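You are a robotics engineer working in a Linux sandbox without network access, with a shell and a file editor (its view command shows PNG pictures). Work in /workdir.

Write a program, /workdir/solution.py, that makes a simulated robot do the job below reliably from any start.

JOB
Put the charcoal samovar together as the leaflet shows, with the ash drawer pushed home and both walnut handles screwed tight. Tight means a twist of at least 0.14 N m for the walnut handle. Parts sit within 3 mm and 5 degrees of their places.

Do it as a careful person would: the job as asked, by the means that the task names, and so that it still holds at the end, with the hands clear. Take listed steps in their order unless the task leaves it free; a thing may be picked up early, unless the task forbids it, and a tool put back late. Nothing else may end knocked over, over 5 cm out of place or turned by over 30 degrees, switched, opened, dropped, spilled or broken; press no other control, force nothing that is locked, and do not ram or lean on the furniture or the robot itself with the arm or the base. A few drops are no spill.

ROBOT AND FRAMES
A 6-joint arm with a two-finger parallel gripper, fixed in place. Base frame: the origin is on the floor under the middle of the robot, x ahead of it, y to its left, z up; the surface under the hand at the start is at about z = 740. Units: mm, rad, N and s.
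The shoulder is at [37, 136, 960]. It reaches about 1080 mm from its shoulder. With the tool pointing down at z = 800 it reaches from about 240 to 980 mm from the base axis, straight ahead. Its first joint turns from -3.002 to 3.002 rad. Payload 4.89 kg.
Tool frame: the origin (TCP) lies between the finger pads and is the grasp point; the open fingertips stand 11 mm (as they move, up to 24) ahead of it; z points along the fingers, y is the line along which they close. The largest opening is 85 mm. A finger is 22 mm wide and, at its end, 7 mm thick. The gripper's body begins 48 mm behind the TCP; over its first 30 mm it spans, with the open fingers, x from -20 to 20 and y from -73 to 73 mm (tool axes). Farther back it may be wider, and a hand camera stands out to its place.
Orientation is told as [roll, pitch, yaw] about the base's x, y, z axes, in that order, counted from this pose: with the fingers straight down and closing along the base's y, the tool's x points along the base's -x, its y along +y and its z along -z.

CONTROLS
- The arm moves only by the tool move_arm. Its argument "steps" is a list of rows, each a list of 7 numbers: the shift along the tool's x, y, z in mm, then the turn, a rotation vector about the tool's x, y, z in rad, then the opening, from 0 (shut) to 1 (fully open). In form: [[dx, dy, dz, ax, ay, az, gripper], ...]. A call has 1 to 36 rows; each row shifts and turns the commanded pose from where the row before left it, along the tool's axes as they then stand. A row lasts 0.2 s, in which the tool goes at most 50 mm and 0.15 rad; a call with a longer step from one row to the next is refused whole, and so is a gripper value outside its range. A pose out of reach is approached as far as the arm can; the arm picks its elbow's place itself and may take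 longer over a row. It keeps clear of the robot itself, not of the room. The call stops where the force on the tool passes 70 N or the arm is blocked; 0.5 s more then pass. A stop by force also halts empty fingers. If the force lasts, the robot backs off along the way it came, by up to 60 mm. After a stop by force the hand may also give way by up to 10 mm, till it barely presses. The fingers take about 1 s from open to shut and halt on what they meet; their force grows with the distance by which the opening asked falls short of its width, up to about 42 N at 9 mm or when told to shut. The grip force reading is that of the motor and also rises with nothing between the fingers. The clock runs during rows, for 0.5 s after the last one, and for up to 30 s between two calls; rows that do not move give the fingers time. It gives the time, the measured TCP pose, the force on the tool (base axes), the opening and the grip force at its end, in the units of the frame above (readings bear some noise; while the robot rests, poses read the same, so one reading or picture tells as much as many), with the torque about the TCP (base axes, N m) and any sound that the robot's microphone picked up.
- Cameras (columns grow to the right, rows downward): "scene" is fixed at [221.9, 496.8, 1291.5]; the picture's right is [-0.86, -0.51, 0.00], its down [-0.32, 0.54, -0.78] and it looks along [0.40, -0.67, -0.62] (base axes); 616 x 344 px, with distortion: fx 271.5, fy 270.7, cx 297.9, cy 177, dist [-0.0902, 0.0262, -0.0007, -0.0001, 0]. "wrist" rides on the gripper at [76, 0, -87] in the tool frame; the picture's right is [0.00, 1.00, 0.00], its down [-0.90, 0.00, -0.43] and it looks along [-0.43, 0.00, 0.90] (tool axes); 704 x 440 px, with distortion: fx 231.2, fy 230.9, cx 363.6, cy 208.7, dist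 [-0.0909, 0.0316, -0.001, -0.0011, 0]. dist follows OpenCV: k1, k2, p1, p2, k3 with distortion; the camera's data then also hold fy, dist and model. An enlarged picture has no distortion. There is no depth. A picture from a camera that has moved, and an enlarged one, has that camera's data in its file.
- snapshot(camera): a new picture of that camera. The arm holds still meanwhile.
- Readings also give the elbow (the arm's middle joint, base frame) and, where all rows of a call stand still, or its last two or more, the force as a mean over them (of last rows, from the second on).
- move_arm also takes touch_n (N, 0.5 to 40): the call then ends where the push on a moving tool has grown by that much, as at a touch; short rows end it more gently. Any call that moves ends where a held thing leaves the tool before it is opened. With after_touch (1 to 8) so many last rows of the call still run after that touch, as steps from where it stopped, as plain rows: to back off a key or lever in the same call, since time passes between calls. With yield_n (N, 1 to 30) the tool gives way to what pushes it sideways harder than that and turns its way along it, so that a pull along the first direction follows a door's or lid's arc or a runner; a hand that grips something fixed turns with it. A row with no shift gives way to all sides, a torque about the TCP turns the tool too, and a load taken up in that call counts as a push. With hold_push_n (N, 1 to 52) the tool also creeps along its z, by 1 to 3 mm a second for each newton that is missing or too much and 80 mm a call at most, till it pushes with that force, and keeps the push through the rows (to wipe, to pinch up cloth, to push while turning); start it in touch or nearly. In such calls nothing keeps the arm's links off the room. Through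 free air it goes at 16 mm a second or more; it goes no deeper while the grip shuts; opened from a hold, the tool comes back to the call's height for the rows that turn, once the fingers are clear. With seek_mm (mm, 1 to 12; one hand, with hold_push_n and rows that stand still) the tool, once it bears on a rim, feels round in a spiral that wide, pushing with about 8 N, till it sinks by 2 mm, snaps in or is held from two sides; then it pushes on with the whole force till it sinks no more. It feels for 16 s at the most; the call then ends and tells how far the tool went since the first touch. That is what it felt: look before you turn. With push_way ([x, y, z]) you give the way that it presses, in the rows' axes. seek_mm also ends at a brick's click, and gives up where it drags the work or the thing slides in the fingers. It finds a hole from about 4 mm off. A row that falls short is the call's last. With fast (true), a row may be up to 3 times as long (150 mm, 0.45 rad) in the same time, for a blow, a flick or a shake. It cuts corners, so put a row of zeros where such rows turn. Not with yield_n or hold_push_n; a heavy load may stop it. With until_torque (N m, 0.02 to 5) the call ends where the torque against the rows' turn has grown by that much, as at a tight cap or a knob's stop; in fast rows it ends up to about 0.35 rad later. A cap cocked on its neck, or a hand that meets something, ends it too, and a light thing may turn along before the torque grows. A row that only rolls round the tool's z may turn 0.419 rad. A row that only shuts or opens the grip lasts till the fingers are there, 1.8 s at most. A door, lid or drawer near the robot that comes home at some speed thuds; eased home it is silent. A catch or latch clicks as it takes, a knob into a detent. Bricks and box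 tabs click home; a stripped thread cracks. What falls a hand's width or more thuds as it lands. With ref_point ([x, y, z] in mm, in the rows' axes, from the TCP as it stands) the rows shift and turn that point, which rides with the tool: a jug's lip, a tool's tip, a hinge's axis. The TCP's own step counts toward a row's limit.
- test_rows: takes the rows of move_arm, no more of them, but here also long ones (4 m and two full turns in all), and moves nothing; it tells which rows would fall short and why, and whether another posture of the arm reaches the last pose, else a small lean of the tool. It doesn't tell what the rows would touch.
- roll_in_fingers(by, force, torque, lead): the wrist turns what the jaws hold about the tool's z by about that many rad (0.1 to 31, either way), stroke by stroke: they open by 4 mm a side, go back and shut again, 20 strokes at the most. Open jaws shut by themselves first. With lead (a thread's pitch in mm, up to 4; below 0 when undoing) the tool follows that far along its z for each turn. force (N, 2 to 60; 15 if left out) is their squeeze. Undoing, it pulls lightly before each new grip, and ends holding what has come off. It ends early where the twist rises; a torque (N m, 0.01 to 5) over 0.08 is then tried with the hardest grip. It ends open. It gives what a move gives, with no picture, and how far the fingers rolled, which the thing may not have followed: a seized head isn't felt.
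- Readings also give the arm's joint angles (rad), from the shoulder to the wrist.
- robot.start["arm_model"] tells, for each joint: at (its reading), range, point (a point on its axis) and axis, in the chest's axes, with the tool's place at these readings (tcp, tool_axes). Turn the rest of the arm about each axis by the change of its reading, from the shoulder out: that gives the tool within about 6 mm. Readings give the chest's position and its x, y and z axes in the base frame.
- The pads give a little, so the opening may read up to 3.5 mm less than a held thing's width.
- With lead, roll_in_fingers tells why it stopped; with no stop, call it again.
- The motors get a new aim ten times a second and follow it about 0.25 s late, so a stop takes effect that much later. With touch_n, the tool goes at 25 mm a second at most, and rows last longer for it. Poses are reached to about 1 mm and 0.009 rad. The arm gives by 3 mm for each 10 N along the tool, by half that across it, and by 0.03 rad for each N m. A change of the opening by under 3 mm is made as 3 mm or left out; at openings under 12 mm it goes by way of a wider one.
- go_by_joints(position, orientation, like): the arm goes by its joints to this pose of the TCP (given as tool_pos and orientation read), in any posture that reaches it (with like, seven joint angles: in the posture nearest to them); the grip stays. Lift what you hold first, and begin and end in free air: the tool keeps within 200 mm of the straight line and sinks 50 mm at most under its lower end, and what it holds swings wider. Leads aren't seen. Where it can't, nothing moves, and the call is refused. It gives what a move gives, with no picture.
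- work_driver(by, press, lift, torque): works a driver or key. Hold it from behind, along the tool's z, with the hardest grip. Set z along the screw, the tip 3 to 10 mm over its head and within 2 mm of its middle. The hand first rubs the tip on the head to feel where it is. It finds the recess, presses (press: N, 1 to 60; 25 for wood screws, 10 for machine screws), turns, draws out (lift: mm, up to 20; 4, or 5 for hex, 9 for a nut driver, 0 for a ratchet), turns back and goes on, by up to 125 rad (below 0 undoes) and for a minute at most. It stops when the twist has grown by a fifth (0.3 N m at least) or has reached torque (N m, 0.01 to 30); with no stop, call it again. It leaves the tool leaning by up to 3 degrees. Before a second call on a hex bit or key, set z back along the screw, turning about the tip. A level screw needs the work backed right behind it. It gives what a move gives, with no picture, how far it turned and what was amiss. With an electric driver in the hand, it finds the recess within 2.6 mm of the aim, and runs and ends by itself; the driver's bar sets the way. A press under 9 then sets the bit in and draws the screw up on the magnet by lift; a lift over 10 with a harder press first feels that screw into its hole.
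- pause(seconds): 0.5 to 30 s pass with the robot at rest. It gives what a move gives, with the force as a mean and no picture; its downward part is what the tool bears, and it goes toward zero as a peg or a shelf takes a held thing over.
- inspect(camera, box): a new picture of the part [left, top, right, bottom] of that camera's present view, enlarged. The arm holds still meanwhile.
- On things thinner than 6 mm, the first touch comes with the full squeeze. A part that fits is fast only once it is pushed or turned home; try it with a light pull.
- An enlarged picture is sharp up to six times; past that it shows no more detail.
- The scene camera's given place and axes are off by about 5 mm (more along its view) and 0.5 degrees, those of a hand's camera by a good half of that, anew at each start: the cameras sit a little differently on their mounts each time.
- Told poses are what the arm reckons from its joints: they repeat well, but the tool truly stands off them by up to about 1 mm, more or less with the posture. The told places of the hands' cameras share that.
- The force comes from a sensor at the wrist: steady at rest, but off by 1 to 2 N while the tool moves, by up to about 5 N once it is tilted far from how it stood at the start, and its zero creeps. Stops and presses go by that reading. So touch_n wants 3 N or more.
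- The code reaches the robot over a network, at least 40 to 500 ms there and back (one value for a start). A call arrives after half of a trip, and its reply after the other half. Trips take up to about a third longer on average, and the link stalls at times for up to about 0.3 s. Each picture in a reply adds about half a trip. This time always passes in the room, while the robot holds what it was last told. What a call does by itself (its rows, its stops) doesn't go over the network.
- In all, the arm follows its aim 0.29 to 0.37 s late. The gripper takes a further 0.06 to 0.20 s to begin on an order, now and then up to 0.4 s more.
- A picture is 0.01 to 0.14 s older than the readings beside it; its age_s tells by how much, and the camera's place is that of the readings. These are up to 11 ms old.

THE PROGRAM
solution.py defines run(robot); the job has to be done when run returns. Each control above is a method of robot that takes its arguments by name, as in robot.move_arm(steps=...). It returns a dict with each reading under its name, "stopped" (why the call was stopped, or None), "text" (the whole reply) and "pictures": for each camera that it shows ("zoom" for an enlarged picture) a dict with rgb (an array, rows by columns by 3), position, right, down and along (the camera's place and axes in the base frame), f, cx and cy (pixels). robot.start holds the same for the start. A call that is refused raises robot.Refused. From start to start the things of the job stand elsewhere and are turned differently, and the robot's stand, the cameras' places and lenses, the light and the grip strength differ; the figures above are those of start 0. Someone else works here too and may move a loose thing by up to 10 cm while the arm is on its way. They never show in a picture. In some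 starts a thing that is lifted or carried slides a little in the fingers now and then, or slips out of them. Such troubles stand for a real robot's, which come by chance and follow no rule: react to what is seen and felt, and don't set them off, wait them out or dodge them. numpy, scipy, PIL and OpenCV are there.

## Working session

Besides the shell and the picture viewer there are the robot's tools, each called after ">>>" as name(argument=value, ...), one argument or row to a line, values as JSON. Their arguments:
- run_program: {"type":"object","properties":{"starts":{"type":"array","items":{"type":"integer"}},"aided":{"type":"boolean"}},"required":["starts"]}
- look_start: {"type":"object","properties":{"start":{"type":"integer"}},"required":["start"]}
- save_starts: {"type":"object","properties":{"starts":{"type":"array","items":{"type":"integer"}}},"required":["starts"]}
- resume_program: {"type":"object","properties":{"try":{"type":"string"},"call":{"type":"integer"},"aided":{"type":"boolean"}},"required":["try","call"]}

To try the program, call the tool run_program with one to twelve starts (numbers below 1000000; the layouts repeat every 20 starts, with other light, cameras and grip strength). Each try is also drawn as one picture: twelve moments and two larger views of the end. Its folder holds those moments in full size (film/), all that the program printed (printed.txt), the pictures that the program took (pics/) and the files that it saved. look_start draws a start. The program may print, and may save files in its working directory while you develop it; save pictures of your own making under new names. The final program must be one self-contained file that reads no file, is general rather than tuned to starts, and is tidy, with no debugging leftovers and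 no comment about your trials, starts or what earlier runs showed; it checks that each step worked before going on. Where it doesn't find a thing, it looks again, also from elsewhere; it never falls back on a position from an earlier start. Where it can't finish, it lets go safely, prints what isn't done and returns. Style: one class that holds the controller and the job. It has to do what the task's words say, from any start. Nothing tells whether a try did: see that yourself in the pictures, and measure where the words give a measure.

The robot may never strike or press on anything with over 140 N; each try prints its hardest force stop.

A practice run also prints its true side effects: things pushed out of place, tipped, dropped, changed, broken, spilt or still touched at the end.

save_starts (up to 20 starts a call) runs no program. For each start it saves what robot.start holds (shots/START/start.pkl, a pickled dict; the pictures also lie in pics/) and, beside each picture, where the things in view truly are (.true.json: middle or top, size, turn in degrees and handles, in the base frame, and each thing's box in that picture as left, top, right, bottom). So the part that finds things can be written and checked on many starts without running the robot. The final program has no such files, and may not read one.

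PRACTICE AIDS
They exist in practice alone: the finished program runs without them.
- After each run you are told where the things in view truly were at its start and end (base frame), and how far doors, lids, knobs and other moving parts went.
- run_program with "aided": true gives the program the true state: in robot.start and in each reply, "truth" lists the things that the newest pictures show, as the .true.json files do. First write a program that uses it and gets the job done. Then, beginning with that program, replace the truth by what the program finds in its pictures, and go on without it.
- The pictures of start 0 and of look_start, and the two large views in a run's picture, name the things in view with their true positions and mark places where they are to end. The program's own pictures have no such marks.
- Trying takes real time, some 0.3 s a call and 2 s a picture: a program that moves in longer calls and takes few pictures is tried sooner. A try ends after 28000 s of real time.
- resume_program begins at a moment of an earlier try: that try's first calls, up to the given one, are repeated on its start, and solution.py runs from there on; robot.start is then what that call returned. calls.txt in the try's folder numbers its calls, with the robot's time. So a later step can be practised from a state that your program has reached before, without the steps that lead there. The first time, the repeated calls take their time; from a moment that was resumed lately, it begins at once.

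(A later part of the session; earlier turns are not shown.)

```bash
cd /workdir && ls && wc -l src/*.py && cat mk.sh && cat ed.py
```

```text
__pycache__
ba.py
cal.pkl
col.pkl
det.pkl
dev.py
dims.py
e1.py
e2.py
e3.py
ed.py
f1.py
fitdims.py
fitshape.py
g1.py
g1_0.pkl
g1_0.txt
g1_1.pkl
g2.py
g3.py
g4.py
g5.py
g6.py
g7.py
g8.py
geo.py
gh0.pkl
gh1.pkl
h1.py
h2.py
h3.py
h4.py
k1.py
k2.py
k3.py
lib.py
m.png
m2.png
m_scene0.png
m_scene1.png
m_wrist0.png
m_wrist1.png
meas.py
mech.py
mk.sh
mont.py
o1.txt
o2.txt
p1.txt
p2.txt
pal.json
parts.json
pics
plan.py
q.py
res.py
rows0.pkl
rows1.pkl
rp.py
runs
sam.json
sam0.json
sam2.json
shots
solution.py
src
src_014
src_015
st.py
start0
survey.py
t.py
t1.py
t10.py
t2.py
t3.py
t4.py
t5.py
t6.py
t7.py
t8.py
t9.py
tab.py
tab.txt
tail.py
  299 src/a_geo.py
  354 src/b_vis.py
  135 src/c_job.py
  211 src/d_arm.py
  222 src/e_see.py
  442 src/f_do.py
 1663 total
#!/bin/sh
cd /workdir; if [ "$1" = final ]; then cat src/*.py > solution.py; else cat src/*.py tail.py | sed "s/^MODE='job'/MODE='${1:-job}'/" > solution.py; fi; python -c "import ast;ast.parse(open('solution.py').read())"; python -m pyflakes solution.py 2>/dev/null | head
import glob
def _find(a):
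    fs=[f for f in glob.glob('/workdir/src/*.py') if a in open(f).read()]
    assert len(fs)==1 and open(fs[0]).read().count(a)==1,(a,fs)
    return fs[0],open(fs[0]).read()
def sub(*x):
    a,b=x[-2:]; f,s=_find(a); open(f,'w').write(s.replace(a,b))
def between(*x):
    a,b,new=x[-3:]; f,s=_find(a); i=s.index(a); j=s.index(b,i) if b else len(s); open(f,'w').write(s[:i]+new+s[j:])
```

```bash
cd /workdir && cat src/a_geo.py src/b_vis.py
```

```text
"""Puts the charcoal samovar together in the order of its leaflet.

Every thing is known by its shape. Shapes are matched to the edges and colours in the hand
camera's pictures, which gives their places on the table and in the fingers. Grips and ways are
chosen so that the hand stays clear of all that was seen. Lengths are in mm, angles in rad, and
a pose is a 4 x 4 matrix.
"""
from functools import lru_cache
from itertools import product
from types import SimpleNamespace

import cv2
import numpy as np
from numpy.linalg import inv, norm
from scipy.spatial import cKDTree
from scipy.spatial.distance import cdist
from scipy.spatial.transform import Rotation

PI = np.pi
UP = np.array([0.0, 0.0, 1.0])
SIX_WAYS = np.r_[np.eye(3), -np.eye(3)]
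TABLE_HEIGHT = 740.0


# ---------------------------------------------------------------------------------------------
# Poses
# ---------------------------------------------------------------------------------------------

def pose(xyz=(0, 0, 0), turn=(0, 0, 0)):
    """A pose from a position and a rotation vector."""
    T = np.eye(4)
    T[:3, :3] = cv2.Rodrigues(np.array(turn, float))[0]
    T[:3, 3] = xyz
    return T


def frame_of(origin, axes):
    """A pose from a position and its x, y and z axes."""
    return pose(origin, Rotation.from_matrix(np.transpose(axes)).as_rotvec())


def camera_of(picture):
    return frame_of(picture['position'], [picture[axis] for axis in ('right', 'down', 'along')])


def spin(angle):
    return pose(turn=(0, 0, angle))


def pointing(yaw, lean=0.0):
    """The tool pointing down; a lean below zero tips it over to its camera's side."""
    return spin(yaw) @ pose(turn=(0, PI + lean, 0))


def apply(T, points):
    return np.asarray(points, float) @ T[:3, :3].T + T[:3, 3]


def about(point, T):
    """The motion T, taken about a point."""
    return pose(point) @ T @ pose(-np.asarray(point, float))


def turn_of(T):
    return Rotation.from_matrix(T[:3, :3]).as_rotvec()


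def angle_between(a, b):
    return float(np.arctan2(norm(np.cross(a, b)), np.dot(a, b)))


def tilt_of(T):
    return angle_between(T[:3, 2], UP)


def swing(a, b, share=1.0):
    """The shortest turn from direction a to direction b, or a share of it."""
    axis = np.cross(a, b)
    if norm(axis) < 1e-9:
        axis = np.cross(a, (0.6, 0.8, 0.0))
    return pose(turn=axis / norm(axis) * angle_between(a, b) * share)


def wrap(angle):
    return (angle + PI) % (2 * PI) - PI


# ---------------------------------------------------------------------------------------------
# Shapes: a solid is a stack of rings of points, a shape is a list of (material, solid)
# ---------------------------------------------------------------------------------------------

def lathe(profile, at=(0, 0, 0), sides=40, phase=0.0):
    """A turned solid from (radius, height) pairs, up the outside and down the inside."""
    a = (np.arange(sides) + phase) * 2 * PI / sides
    return np.array([np.c_[r * np.cos(a), r * np.sin(a), np.full(sides, z)]
                     for r, z in profile]) + at


def prism(corners, low, high):
    corners = np.array(corners, float)
    middle = np.tile(corners.mean(0), (len(corners), 1))
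    return np.array([np.c_[ring, np.full(len(ring), z)] for ring, z in
                     ((middle, low), (corners, low), (corners, high), (middle, high))])


def box(x0, x1, y0, y1, z0, z1):
    return prism([(x0, y0), (x1, y0), (x1, y1), (x0, y1)], z0, z1)


def slab(x0, x1, y0, y1, radius, profile):
    """A solid on a rounded rectangle, from (inset, height) pairs; both ends are closed."""
    middle = np.array([x0 + x1, y0 + y1]) / 2
    half = np.array([x1 - x0, y1 - y0]) / 2
    a = (np.arange(4)[:, None] + np.arange(4) / 3).ravel() * PI / 2
    corner = np.repeat([(1, 1), (-1, 1), (-1, -1), (1, -1)], 4, axis=0)
    rings = []
    for inset, z in profile:
        r = max(radius - inset, 0.05)
        ring = middle + corner * (half - inset - r) + r * np.c_[np.cos(a), np.sin(a)]
        rings.append(np.c_[ring, np.full(16, z)])
    ends = [np.tile([*middle, profile[k][1]], (16, 1)) for k in (0, -1)]
    return np.array([ends[0], *rings, ends[1]])


def rounded(x0, x1, y0, y1, z0, z1, radius):
    a = np.arange(4) * PI / 6
    rise = list(zip(radius * (1 - np.sin(a)), radius * (1 - np.cos(a))))
    return slab(x0, x1, y0, y1, radius + 0.1, [(inset, z0 + h) for inset, h in rise]
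                + [(inset, z1 - h) for inset, h in rise[::-1]])


def tube(path, radii, heading=0.0):
    """A bent rod along (distance, height) pairs, in the upright plane at that heading."""
    path = np.array([(x, 0, z) for x, z in path], float)
    legs = np.diff(path, axis=0)
    legs /= norm(legs, axis=1)[:, None]
    ways = np.r_[legs[:1], legs[:-1] + legs[1:], legs[-1:]]
    a = np.arange(12) * PI / 6
    rings = [c + r * (np.outer(np.cos(a), np.cross((0, 1, 0), way / norm(way)))
                      + np.outer(np.sin(a), (0, 1, 0)))
             for c, way, r in zip(path, ways, np.broadcast_to(radii, len(path)))]
    return apply(spin(heading), [np.tile(path[0], (12, 1)), *rings, np.tile(path[-1], (12, 1))])


def handle_arm(side):
    return [('brass', lathe([(0, 109), (12, 109), (12, 118), (3, 118), (3, 127.7), (2, 129),
                             (0, 129)], (0, side * 108, 0), 24)),
            ('brass', rounded(-8, 8, *sorted((side * 64.5, side * 101)), 110, 117, 1.2)),
            ('brass', tube([(65, 87), (88, 91), (102, 109)], 3, side * PI / 2))]


SHAPES = {
    'samovar': [
        ('brass', rounded(-154.6, 69.6, -69.3, 69.3, 3.2, 12, 2.5)),
        ('brass', lathe([(41.1, 12), (41.1, 54)], sides=8, phase=0.5)),
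        ('copper', lathe([(0, 50), (38, 50), (47.5, 51.5), (58, 56), (63.6, 65), (66, 71.5),
                          (66, 138.5), (68.8, 146), (68.9, 149.6)], sides=56)),
        ('steel', lathe([(68.9, 148), (68.9, 150), (63.6, 150), (63.6, 64), (0, 64)], sides=56)),
        ('brass', lathe([(25, 64), (25, 90), (21.5, 90), (18.6, 87), (18.6, 64)])),
        ('brass', lathe([(24, 11), (24, 16), (22, 16), (21, 14.8), (21, 11)], (-126, 0, 0))),
        ('brass', lathe([(0, 70), (9, 70), (11, 82), (11, 97.2), (7, 97.2), (5.4, 95.4),
                         (5.4, 75), (0, 75)], (-96, 0, 0), 24)),
        ('brass', tube([(64.5, 81.5), (88, 81.5)], 6.5, PI)),
        ('brass', tube([(104, 81), (114, 80), (120, 77.5), (122.2, 72), (122.2, 62)], 3.7, PI)),
        ('iron', apply(spin(PI / 4), box(-38.2, -10, -14.6, 14.6, 12.05, 33))),
        *handle_arm(1), *handle_arm(-1)],
    'tray': [
        ('slate', slab(-125, 125, -130, 130, 14,
                       [(0, 0), (0, 7), (0.6, 11), (2, 13.2), (4, 14), (16, 14)])[:-1])],
    'key holder': [('slate', lathe([(0, 0), (11, 0), (8.7, 20), (0, 20)], sides=20))],
    'ash drawer': [
        ('iron', slab(3, 61, -13.2, 13.2, 2, [(0, 0), (0, 19), (2.2, 19), (2.2, 2)])),
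        ('brass', box(0, 3, -16.4, 16.4, 0, 23.6)),
        ('brass', box(-38, 0, -2.5, 2.5, 7.4, 12.6)),
        ('walnut', rounded(-62, -36.5, -8, 8, 1.5, 18.5, 3.5))],
    'drip bowl': [
        ('brass', lathe([(0, 0), (20, 0), (20, 6.3), (28, 14.2), (28, 27.7), (25.9, 27.7),
                         (25.9, 14), (18, 7), (0, 7)]))],
    'tap key': [
        ('brass', prism([(-5, 26), (5, 26), (15.9, 35), (15.9, 45.3), (7, 48.4), (0, 55.3),
                         (-7, 48.4), (-15.9, 45.3), (-15.9, 35)], -2.8, 2.8)[..., [2, 0, 1]]),
        ('brass', lathe([(0, 0), (4, 0), (5, 2), (5, 22), (9, 22), (9, 26), (0, 26)], sides=20))],
    'walnut handle': [
        ('walnut', lathe([(0, 9), (3, 9), (3, 0), (10.9, 0), (10.9, 4.7), (8.8, 9.1), (13, 16),
                          (13.5, 34.2), (11, 42.3), (0, 44)], sides=28))],
    'fire pipe': [
        ('iron', lathe([(14.3, 0), (17.9, 0), (17.9, 135), (14.3, 135), (14.3, 0)], sides=32))],
    'tank lid': [
        ('copper', lathe([(18.8, 0), (62, 0), (62, 5.8), (69, 5.8), (69, 8.7), (59.3, 8.7),
                          (58.7, 9.4), (45.3, 17.5), (26, 21.9), (26, 42), (18.8, 42),
                          (18.8, 0)], sides=56))],
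    'pierced crown': [
        ('brass', lathe([(18.9, 0), (24.5, 0), (24.5, 13.7), (30.1, 19.5), (30.1, 34), (27, 34),
                         (27, 21), (18.9, 13.8), (18.9, 0)]))],
    'teapot': [
        ('enamel', lathe([(0, 0), (24, 0), (24, 6.2), (36.5, 16.2), (40.2, 22), (41.2, 28),
                          (36.9, 43), (25.8, 54), (25.8, 68), (21.8, 68), (21.8, 53), (0, 53)])),
        ('enamel', tube([(36, 27.6), (52.7, 33), (59.8, 58.3)], (8.5, 6.4, 4), PI / 2)),
        ('iron', tube([(28, 45.5), (53, 49.9), (59, 47.5), (61.3, 42), (61, 28), (58.8, 23.5),
                       (54, 22), (36, 19.7)], 3.9, -PI / 2))],
    'teapot lid': [
        ('enamel', lathe([(0, 0), (20.4, 0), (20.4, 5.5), (26, 5.5), (26, 7.8), (16.3, 13.2),
                          (0, 16.5)])),
        ('iron', lathe([(0, 14), (6, 15), (7.5, 16.5), (7.9, 18), (7.9, 27), (7.4, 28.7),
                        (6, 29.7), (0, 30)], sides=20))],
}
FLOORS = {'tray': 4, 'samovar': 12}  # how high things lie on these; a tray's rim is 8 mm wide
ROUND = ('drip bowl', 'walnut handle', 'fire pipe', 'tank lid', 'pierced crown', 'teapot lid')

# Shades of each material, in a light that gives the table the colour TABLE_COLOUR.
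TABLE_COLOUR = (190, 155, 110)
PALETTE = {
    'table': [(130, 97, 65), (170, 133, 92), (192, 159, 115), (205, 179, 140)],
    'slate': [(32, 36, 40), (48, 52, 56), (64, 71, 78), (80, 92, 106), (97, 106, 115)],
    'brass': [(42, 29, 9), (93, 42, 5), (117, 62, 7), (114, 69, 14), (128, 87, 25),
              (131, 101, 45), (163, 121, 45), (204, 175, 93), (236, 230, 180)],
    'copper': [(111, 36, 5), (113, 40, 9), (127, 51, 16), (132, 62, 27), (148, 76, 40),
               (171, 98, 57), (211, 140, 87)],
    'enamel': [(4, 16, 68), (16, 34, 82), (13, 38, 99), (48, 81, 153), (42, 85, 170),
               (67, 93, 151), (150, 166, 205)],
    'iron': [(4, 3, 3), (12, 11, 11), (23, 19, 16), (23, 25, 28), (40, 33, 27), (54, 50, 48)],
    'steel': [(50, 41, 31), (82, 73, 61), (118, 110, 100), (169, 161, 151), (228, 222, 214)],
    'walnut': [(36, 20, 12), (61, 40, 28), (88, 58, 42), (109, 75, 58), (122, 90, 76)],
}
MATERIALS = list(PALETTE)


def mesh(shape):
    """Faces, edges and a cloud of surface points of a shape."""
    faces, edges, sides, paint = [], [], [], []
    for material, rings in shape:
        turned = np.roll(rings, -1, 1)
        count = (len(rings) - 1, rings.shape[1])
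        ids = len(paint) + np.arange(np.prod(count)).reshape(count)
        faces.append(np.stack([rings[:-1], turned[:-1], turned[1:], rings[1:]], 2))
        edges += [np.stack([rings[1:-1], turned[1:-1]], 2), np.stack([rings[:-1], rings[1:]], 2)]
        sides += [np.stack([ids[:-1], ids[1:]], 2), np.stack([np.roll(ids, 1, 1), ids], 2)]
        paint += [MATERIALS.index(material)] * ids.size
    faces = np.concatenate([f.reshape(-1, 4, 3) for f in faces])
    edges = np.concatenate([e.reshape(-1, 2, 3) for e in edges])
    sides = np.concatenate([s.reshape(-1, 2) for s in sides])
    normals = np.cross(faces[:, 2] - faces[:, 0], faces[:, 3] - faces[:, 1])
    area = norm(normals, axis=1) / 2
    normals /= 2 * area[:, None] + 1e-9
    corners = np.unique(faces.reshape(-1, 3).round(2), axis=0)
    middle = (corners.min(0) + corners.max(0)) / 2
    draw = np.random.default_rng(0)
    on = draw.choice(len(faces), int(area.sum() / 8), p=area / area.sum())
    s, t = draw.random((2, len(on), 1))
    q = faces[on]
    cloud = (1 - s) * ((1 - t) * q[:, 0] + t * q[:, 1]) + s * ((1 - t) * q[:, 3] + t * q[:, 2])
    return SimpleNamespace(
        faces=faces, normals=normals, edges=edges, sides=sides, corners=corners, middle=middle,
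        crease=np.sum(normals[sides[:, 0]] * normals[sides[:, 1]], 1) < 0.79,
        radius=norm(corners - middle, axis=1).max(), cloud=cloud, cloud_normals=normals[on],
        cloud_paint=np.array(paint)[on], leading=paint[0])


@lru_cache(maxsize=None)
def model_of(kind):
    return mesh(SHAPES[kind])


# ---------------------------------------------------------------------------------------------
# The hand's own shape, in the tool frame
# ---------------------------------------------------------------------------------------------

def tip_reach(gap):
    """How far the fingertips stand ahead of the TCP; they swing on 57 mm links."""
    return 11 + 0.93 * (np.sqrt(57.1 ** 2 - (gap / 2 - 4.9) ** 2) - 43)


@lru_cache(maxsize=None)
def hand_of(gap):
    """The hand at an opening as boxes (pose, half sizes), with their mesh."""
    def link(a, b, half_x, half_thick):
        (y0, z0), (y1, z1) = a, b
        T = pose((0, (y0 + y1) / 2, (z0 + z1) / 2), (np.arctan2(y0 - y1, z1 - z0), 0, 0))
        return T, (half_x, half_thick, np.hypot(y1 - y0, z1 - z0) / 2)

    y, tip = gap / 2, tip_reach(gap)
    swung = np.arcsin(37.6 / 57.1) - np.arcsin((y - 4.9) / 57.1)
    knuckle = (30.6 + 31.7 * np.cos(swung - 0.12), -83.5 + 31.7 * np.sin(swung - 0.12))
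    finger = [link((y + 3.5, tip - 38), (y + 3.5, tip), 11, 3.5),
              link((y + 10, tip - 42), (y + 6, tip - 6), 9, 4),
              link((y + 3, tip - 45), (y + 31, tip - 52), 13.5, 8),
              link((12.7, -77), (y + 8.5, tip - 40), 19.5, 5.5),
              link(knuckle, (y + 26, tip - 46), 13.5, 6.5),
              link((30.6, -83.5), (knuckle[0] + 5, knuckle[1]), 12, 8)]
    boxes = finger + [(spin(PI) @ T, half) for T, half in finger]
    boxes += [(pose((0, 0, -78)), (20, 30, 16)), (pose((-49, 0, -101)), (14, 18, 18))]
    boxes += [(pose((0, 0, -160), (0, 0, k * PI / 4)), (39, 17, 82)) for k in range(4)]
    seen = len(boxes)
    boxes += [(pose((80, 0, -95), (0, -0.445, 0)), (16, 16, 16)),
              (pose((54, 0, -106)), (20, 8, 12))]
    shape = [('iron', apply(T, box(-x, x, -w, w, -z, z))) for T, (x, w, z) in boxes]
    return SimpleNamespace(into_boxes=np.array([inv(T) for T, _ in boxes]),
                           halves=np.array([half for _, half in boxes], float),
                           whole=mesh(shape), in_view=mesh(shape[:seen]))


# ---------------------------------------------------------------------------------------------
# Seeing shapes in pictures
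# ---------------------------------------------------------------------------------------------

# How far a pose may stray in a fit: three shifts and three turns.
STANDING = (6, 6, 0.2, 0.001, 0.001, 0.1)
LYING = (6, 6, 2, 0.1, 0.1, 0.1)


def colour_gains(rgb):
    """Factors that undo the light's cast and strength, judged by the table's wood."""
    shades = np.log(rgb.reshape(-1, 3) + 4.0)
    red, yellow = (shades[:, :2] - shades[:, 1:]).T
    wood = shades[(red > 0.06) & (red < 0.4) & (yellow > 0.2) & (yellow < 0.7)]
    return TABLE_COLOUR / np.exp(np.median(wood, 0)) if len(wood) > 1000 else np.ones(3)


def make_view(picture, camera, gains, screens):
    """A picture with its camera's pose and with the things that may hide others in it."""
    image = cv2.GaussianBlur(np.float32(picture['rgb'] * gains), (0, 0), 0.8)
< truncated lines 322-347 >
...re with more contrast in its dark parts and between its hues."""
    shades = 150 * np.log(image + 40)
    return 3 * shades - 2 * shades.mean(2, keepdims=True)


def edge_maps(image):
    """How clear an edge runs through each pixel, for eight directions."""
    gx, gy = (cv2.Sobel(image, cv2.CV_32F, *d) / 4 for d in ((1, 0), (0, 1)))
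    xx, xy, yy = (np.sum(a * b, 2) for a, b in ((gx, gx), (gx, gy), (gy, gy)))
    total = xx + yy + 1e-3
    strength = total / (total + 16 ** 2)
    maps = []
    for a in np.arange(8) * PI / 8:
        c, s = float(np.cos(a)), float(np.sin(a))
        maps.append(strength * ((c * c * xx + 2 * c * s * xy + s * s * yy) / total) ** 4)
    return np.array(maps)


def by_warmth(view):
    """The view with only its warm and cold hues, in which shadows and glints make no edges."""
    warmth = np.log((view.image[..., :1] + 5) / (view.image[..., 2:] + 5)).clip(0, 0.4)
    image = np.repeat(150 * warmth, 3, axis=2)
    return SimpleNamespace(**{**vars(view), 'image': image, 'edges': edge_maps(image)})


def pixels(view, points):
    """Pixels of points that are given in the camera's axes."""
    return points[..., :2] / np.maximum(points[..., 2:], 1) * view.focal + view.centre


def on_level(view, pixel, height):
    """Where a pixel's ray meets a level plane."""
    ray = view.camera[:3, :3] @ np.r_[(pixel - view.centre) / view.focal, 1]
    return view.camera[:3, 3] + ray * (height - view.camera[2, 3]) / ray[2]


def scale_at(view, point):
    """Pixels for a mm at that point."""
    return view.focal / max(apply(inv(view.camera), point)[2], 1)


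def in_frame(view, uv):
    return (uv > 4).all(-1) & (uv < view.size - 5).all(-1)


def facing(model, T):
    """Which faces the camera sees from the front; T leads from the model to the camera."""
    return np.sum(model.normals * (inv(T)[:3, 3] - model.faces[:, 0]), 1) > 0


def triangles(model, T):
    faces = model.faces[facing(model, T)]
    return apply(T, np.concatenate([faces[:, [0, 1, 2]], faces[:, [0, 2, 3]]]))


def screen_triangles(view, but=None):
    """The triangles of all that may stand before a thing, in the camera's axes."""
    return np.concatenate([triangles(thing.model, inv(view.camera) @ thing.pose)
                           for thing in view.screens if thing is not but])


def hidden(points, tris):
    """Which points lie behind a triangle, all in the camera's axes."""
    if not len(points):
        return np.zeros(0, bool)
    flat = tris[..., :2] / np.maximum(tris[..., 2:], 1)
    rays = points[:, :2] / points[:, 2:]
    tris = tris[(flat.max(1) > rays.min(0)).all(1) & (flat.min(1) < rays.max(0)).all(1)
                & (tris[..., 2].min(1) < points[:, 2].max())]
    shares = inv(tris[np.abs(np.linalg.det(tris)) > 1e-2]).astype(np.float32)
    nearer = (points * (1 - 1 / norm(points, axis=1))[:, None]).astype(np.float32)
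    a, b, c = (nearer @ shares[:, :, k].T for k in range(3))
    return ((np.minimum(np.minimum(a, b), c) > 0) & (a + b + c > 1)).any(1)


def outline(view, model, T, screens, count=400):
    """Points on the edges that the picture should show; T leads from the model to the camera.

    Gives the points in the model's axes, their pixels, the edges' normals in the picture, and
    how many pixels of edge each point stands for."""
    front = facing(model, T)[model.sides]
    edges = model.edges[(front[:, 0] != front[:, 1]) | (model.crease & front.any(1))]
    ends = apply(T, edges)
    uv = pixels(view, ends)
    keep = (ends[..., 2] > 20).all(1) & (uv.max(1) > 0).all(1) & (uv.min(1) < view.size).all(1)
    edges, way = edges[keep], uv[keep, 1] - uv[keep, 0]
    length = norm(way, axis=1)
    run = np.cumsum(length)
    spacing = max(length.sum() / count, 1.5)
    along = np.arange(spacing / 2, length.sum(), spacing)
    k = np.searchsorted(run, along).clip(0, len(run) - 1)
    points = edges[k, 1] + (edges[k, 0] - edges[k, 1]) * ((run[k] - along) / length[k])[:, None]
    seen = apply(T, points)
    keep = in_frame(view, pixels(view, seen))
    keep[keep] = ~hidden(seen[keep], np.concatenate([triangles(model, T), screens]))
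    k = k[keep]
    normals = np.c_[-way[k, 1], way[k, 0]] / length[k, None]
    return points[keep], pixels(view, seen[keep]), normals, spacing


def surface(view, model, T, screens, count=500):
    """Evenly spread pixels that should show the model, their materials, and the area (mm2)."""
    stride = max(len(model.cloud) // count, 1)
    points = apply(T, model.cloud[::stride])
    face_on = -np.sum(model.cloud_normals[::stride] @ T[:3, :3].T * points, 1)
    keep = face_on > norm(points, axis=1) * (np.arange(len(points)) * 0.618 % 1)
    keep &= in_frame(view, pixels(view, points)) & (points[:, 2] > 20)
    keep[keep] = ~hidden(points[keep], np.concatenate([triangles(model, T), screens]))
    return pixels(view, points[keep]), model.cloud_paint[::stride][keep], 8 * stride * keep.sum()


def direction_of(normals):
    return np.round(np.arctan2(normals[:, 1], normals[:, 0]) / (PI / 8)).astype(int) % 8


def shifted_mean(maps, layers, uv, reach):
    """The mean of the maps over the given pixels, for each shift of them up to reach."""
    total = np.zeros((2 * reach + 1, 2 * reach + 1), np.float32)
    height, width = maps.shape[1:]
    for layer, (u, v) in zip(layers, np.round(uv).astype(int) - reach):
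        patch = maps[layer, max(v, 0):v + len(total), max(u, 0):u + len(total)]
        top, left = max(-v, 0), max(-u, 0)
        total[top:top + patch.shape[0], left:left + patch.shape[1]] += patch
    return total / max(len(uv), 1)


def nearest_edges(view, uv, normals, reach):
    """How far along its normal each point finds an edge, and how clear that edge is."""
    steps = np.arange(-np.ceil(reach) - 2, np.ceil(reach) + 2.1, 0.5)
    line = uv[:, None] + steps[:, None] * normals[:, None]
    profile = 0
    for side in (-1.5, 0, 1.5):
        grid = (line + side * normals[:, None, ::-1] * (1, -1)).astype(np.float32)
        profile = profile + cv2.remap(view.image, grid[..., 0], grid[..., 1], cv2.INTER_LINEAR,
                                      borderMode=cv2.BORDER_REPLICATE) / 3
    slope, steps = norm(profile[:, 4:] - profile[:, :-4], axis=2), steps[2:-2]
    before, here, after = slope[:, :-2], slope[:, 1:-1], slope[:, 2:]
    merit = ((here >= before) & (here > after)) * here / (here + 25)
    merit *= np.exp(-(steps[1:-1] / reach) ** 2)
    best = np.arange(len(uv)), merit.argmax(1)
    a, b, c = before[best], here[best], after[best]
    offset = steps[best[1] + 1] + 0.25 * np.clip((a - c) / np.minimum(a - 2 * b + c, -1e-6), -2, 2)
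    return offset, (merit[best] > 0) * b * b / (b * b + 12 ** 2)


def adjust(sights, placing, spreads, reaches, count=400, slides=True):
    """Fit parameters so that the models' edges lie on the pictures' edges.

    sights are (view, model, screens); placing(parameters) gives for each sight the pose of the
    model in the camera's axes. spreads tell how far each parameter may stray from zero. With
    slides, a round with a reach over 2.5 mm first shifts each outline to where it fits best."""
    spreads = np.array(spreads, float)
    x = np.zeros(len(spreads))
    for reach in reaches:
        pairs = []
        for (view, model, screens), T in zip(sights, placing(x * spreads)):
            points, uv, normals, spacing = outline(view, model, T, screens, count)
            if len(points) < 8:
                pairs.append(None)
                continue
            scale = view.focal / apply(T, points)[:, 2].mean()
            span = max(reach * scale, 1.6)
            if slides and reach > 2.5:
                fits = shifted_mean(view.edges, direction_of(normals), uv, int(span))
                uv = uv + np.array(np.unravel_index(fits.argmax(), fits.shape))[::-1] - int(span)
                span = max(1.5 * scale, 2)
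            offset, clear = nearest_edges(view, uv, normals, span)
            weight = np.sqrt(clear / (1 + (3 * offset / span) ** 2) * min(spacing / 12, 1))
            pairs.append((points, uv + offset[:, None] * normals, normals * weight[:, None]))

        def misfit(x):
            return np.concatenate([x] + [
                np.sum((pixels(sight[0], apply(T, pair[0])) - pair[1]) * pair[2], 1)
                for sight, T, pair in zip(sights, placing(x * spreads), pairs) if pair])

        now = misfit(x)
        slopes = np.array([misfit(x + 1e-3 * step) - now for step in np.eye(len(x))]).T / 1e-3
        x = x - np.linalg.lstsq(slopes, now, rcond=None)[0]
    return x * spreads


def refit(thing, views, spreads, reaches, axes=np.eye(4)):
    """A thing's pose, fitted to pictures by shifts along and turns about the given axes."""
    frame = axes.copy()
    frame[:3, 3] = apply(thing.pose, thing.model.middle)
    start = inv(frame) @ thing.pose
    cameras = [inv(view.camera) @ frame for view in views]
    x = adjust([(view, thing.model, screen_triangles(view, thing)) for view in views],
               lambda x: [T @ pose(x[:3], x[3:]) @ start for T in cameras], spreads, reaches,
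               slides=thing.kind != 'tray')
    return frame @ pose(x[:3], x[3:]) @ start


def judge(view, thing, colours):
    """What share of a thing a picture should show, and how well its edges and colours agree."""
    T = inv(view.camera) @ thing.pose
    screens = screen_triangles(view, thing)
    _, uv, normals, _ = outline(view, thing.model, T, screens)
    spots, paint, area = surface(view, thing.model, T, screens)
    if len(uv) < 12 or len(spots) < 8:
        return SimpleNamespace(shown=0.0, edges=0.0, colours=0.0)
    boundless = SimpleNamespace(focal=1, centre=np.full(2, 1e3), size=np.full(2, 2e3))
    layers = direction_of(normals)
    edges = np.max([view.edges[layers, v, u] for side in (-1, 0, 1)
                    for u, v in [np.round(uv + side * normals).astype(int).T]], 0)
    return SimpleNamespace(shown=area / surface(boundless, thing.model, T, screens[:0])[2],
                           edges=edges.mean(),
                           colours=shifted_mean(colours, paint, spots, 0).item())


def agrees(fit):
    """Whether a picture bears out that a known thing is still there."""
    return fit.edges > 0.42 and fit.colours > 0.05 and fit.edges + 0.3 * fit.colours > 0.6


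def convince(fits):
    """Whether pictures from different sides prove a new find."""
    return (all(fit.shown > 0.5 and fit.edges > 0.5 and fit.colours > 0.12 for fit in fits)
            and np.mean([fit.edges + 0.3 * fit.colours for fit in fits]) > 0.7)


def slide(view, colours, model, P, screens, reach):
    """Slide a model level, by up to reach, to its best match. Gives the evidence and the pose."""
    T = inv(view.camera) @ P
    middle = apply(P, model.middle)
    scale = scale_at(view, middle)
    span = min(int(reach * scale) + 1, 90)
    _, uv, normals, spacing = outline(view, model, T, screens, 160)
    spots, paint, area = surface(view, model, T, screens)
    edges = shifted_mean(view.edges, direction_of(normals), uv, span)
    evidence = (area * (shifted_mean(colours, paint, spots, span) - 0.15)
                + 8 * len(uv) * spacing / scale * (edges - 0.2))
    shift = np.array(np.unravel_index(evidence.argmax(), evidence.shape))[::-1] - span
    there = on_level(view, pixels(view, apply(T, model.middle)) + shift, middle[2])
    return evidence.max(), pose(there - middle) @ P


def unclaimed(view):
    """The material maps, toned down where they may stem from things that are known already."""
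    shares = np.ones_like(view.colours)
    for thing in view.screens:
        tris = triangles(thing.model, inv(view.camera) @ thing.pose)
        areas = np.round(pixels(view, tris[tris[..., 2].min(1) > 5])).astype(np.int32)
        if thing.kind in ROUND and len(areas):
            areas = [cv2.convexHull(areas.reshape(-1, 2))]
        covered = np.zeros(view.image.shape[:2], np.uint8)
        for corners in areas:
            cv2.fillConvexPoly(covered, corners, 1)
        covered = cv2.dilate(covered, np.ones((5, 5))) > 0
        shares[:, covered] = np.minimum(shares[:, covered], 0.25)
        if thing.kind != 'samovar':
            shares[thing.model.leading, covered] = 0
    return view.colours * shares


def patches(colour, size, count):
    """The middles of the clearest patches in a material's map, each about size pixels wide."""
    small = cv2.resize(colour.clip(0), None, fx=0.25, fy=0.25, interpolation=cv2.INTER_AREA)
    inner, outer = (cv2.GaussianBlur(small, (0, 0), size * k / 4) for k in (0.3, 0.7))
    merit = inner - 0.8 * outer
    peaks = (merit == cv2.dilate(merit, np.ones((5, 5)))) & (merit > 0.07)
    return np.argwhere(peaks)[np.argsort(-merit[peaks])][:count, ::-1] * 4 + 1.5


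def attitudes(kind, tilts):
    """Turns that cover all the ways in which a thing may lie at the given tilts."""
    for tilt in tilts:
        on_end = tilt in (0, PI)
        headings = 1 if on_end and kind in ROUND else 36 if model_of(kind).radius > 50 else 18
        rolls = 1 if on_end or kind in ROUND else 4
        for h, r in product(range(headings), range(rolls)):
            yield spin(2 * PI * h / headings) @ pose(turn=(0, tilt, 0)) @ spin(r * PI / 2)


def candidates(view, colours, kind, tilts, floor_at):
    """Rough poses of a thing at the patches of its leading material."""
    model = model_of(kind)
    cloud = model.cloud[model.cloud_paint == model.leading]
    size = 1.9 * min(norm(cloud.std(0)), 2 * np.median(cloud.std(0)))
    anchors = [cloud.mean(0) + UP * z for z in ((-50, 0, 50) if kind == 'fire pipe' else (0,))]
    scale = scale_at(view, on_level(view, view.size / 2, TABLE_HEIGHT))
    screens = screen_triangles(view)

    def ranked(poses, reach):
        found = []
        for P in poses:
            corners = apply(P, model.corners)
            P = pose((0, 0, floor_at(corners.mean(0)) - corners[:, 2].min())) @ P
            found.append(slide(view, colours, model, P, screens, reach))
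        return sorted(found, key=lambda pair: -pair[0])

    def placed(pixel):
        for turn in attitudes(kind, tilts):
            for anchor in apply(turn, anchors):
                height = TABLE_HEIGHT + anchor[2] - apply(turn, model.corners)[:, 2].min()
                yield pose(on_level(view, pixel, height) - anchor) @ turn

    rough = [pair for pixel in patches(colours[model.leading], size * scale, 4)
             for pair in ranked(placed(pixel), 0.7 * size - 5)[:4]]
    least = 0.4 * max([evidence for evidence, _ in rough] + [1])
    for P in (P for evidence, P in rough if evidence > least):
        level = tilt_of(P) < 0.01
        for step, reach in ((0.14, 0.3 * size), (0.07, 0.2 * size), (0.03, 5)):
            turns = [pose(turn=way * axis) for axis in ([UP] if level else P[:3, :3].T)
                     for way in (step, -step)]
            P = ranked([P] + [about(apply(P, model.middle), T) @ P for T in turns], reach)[0][1]
        yield P
```

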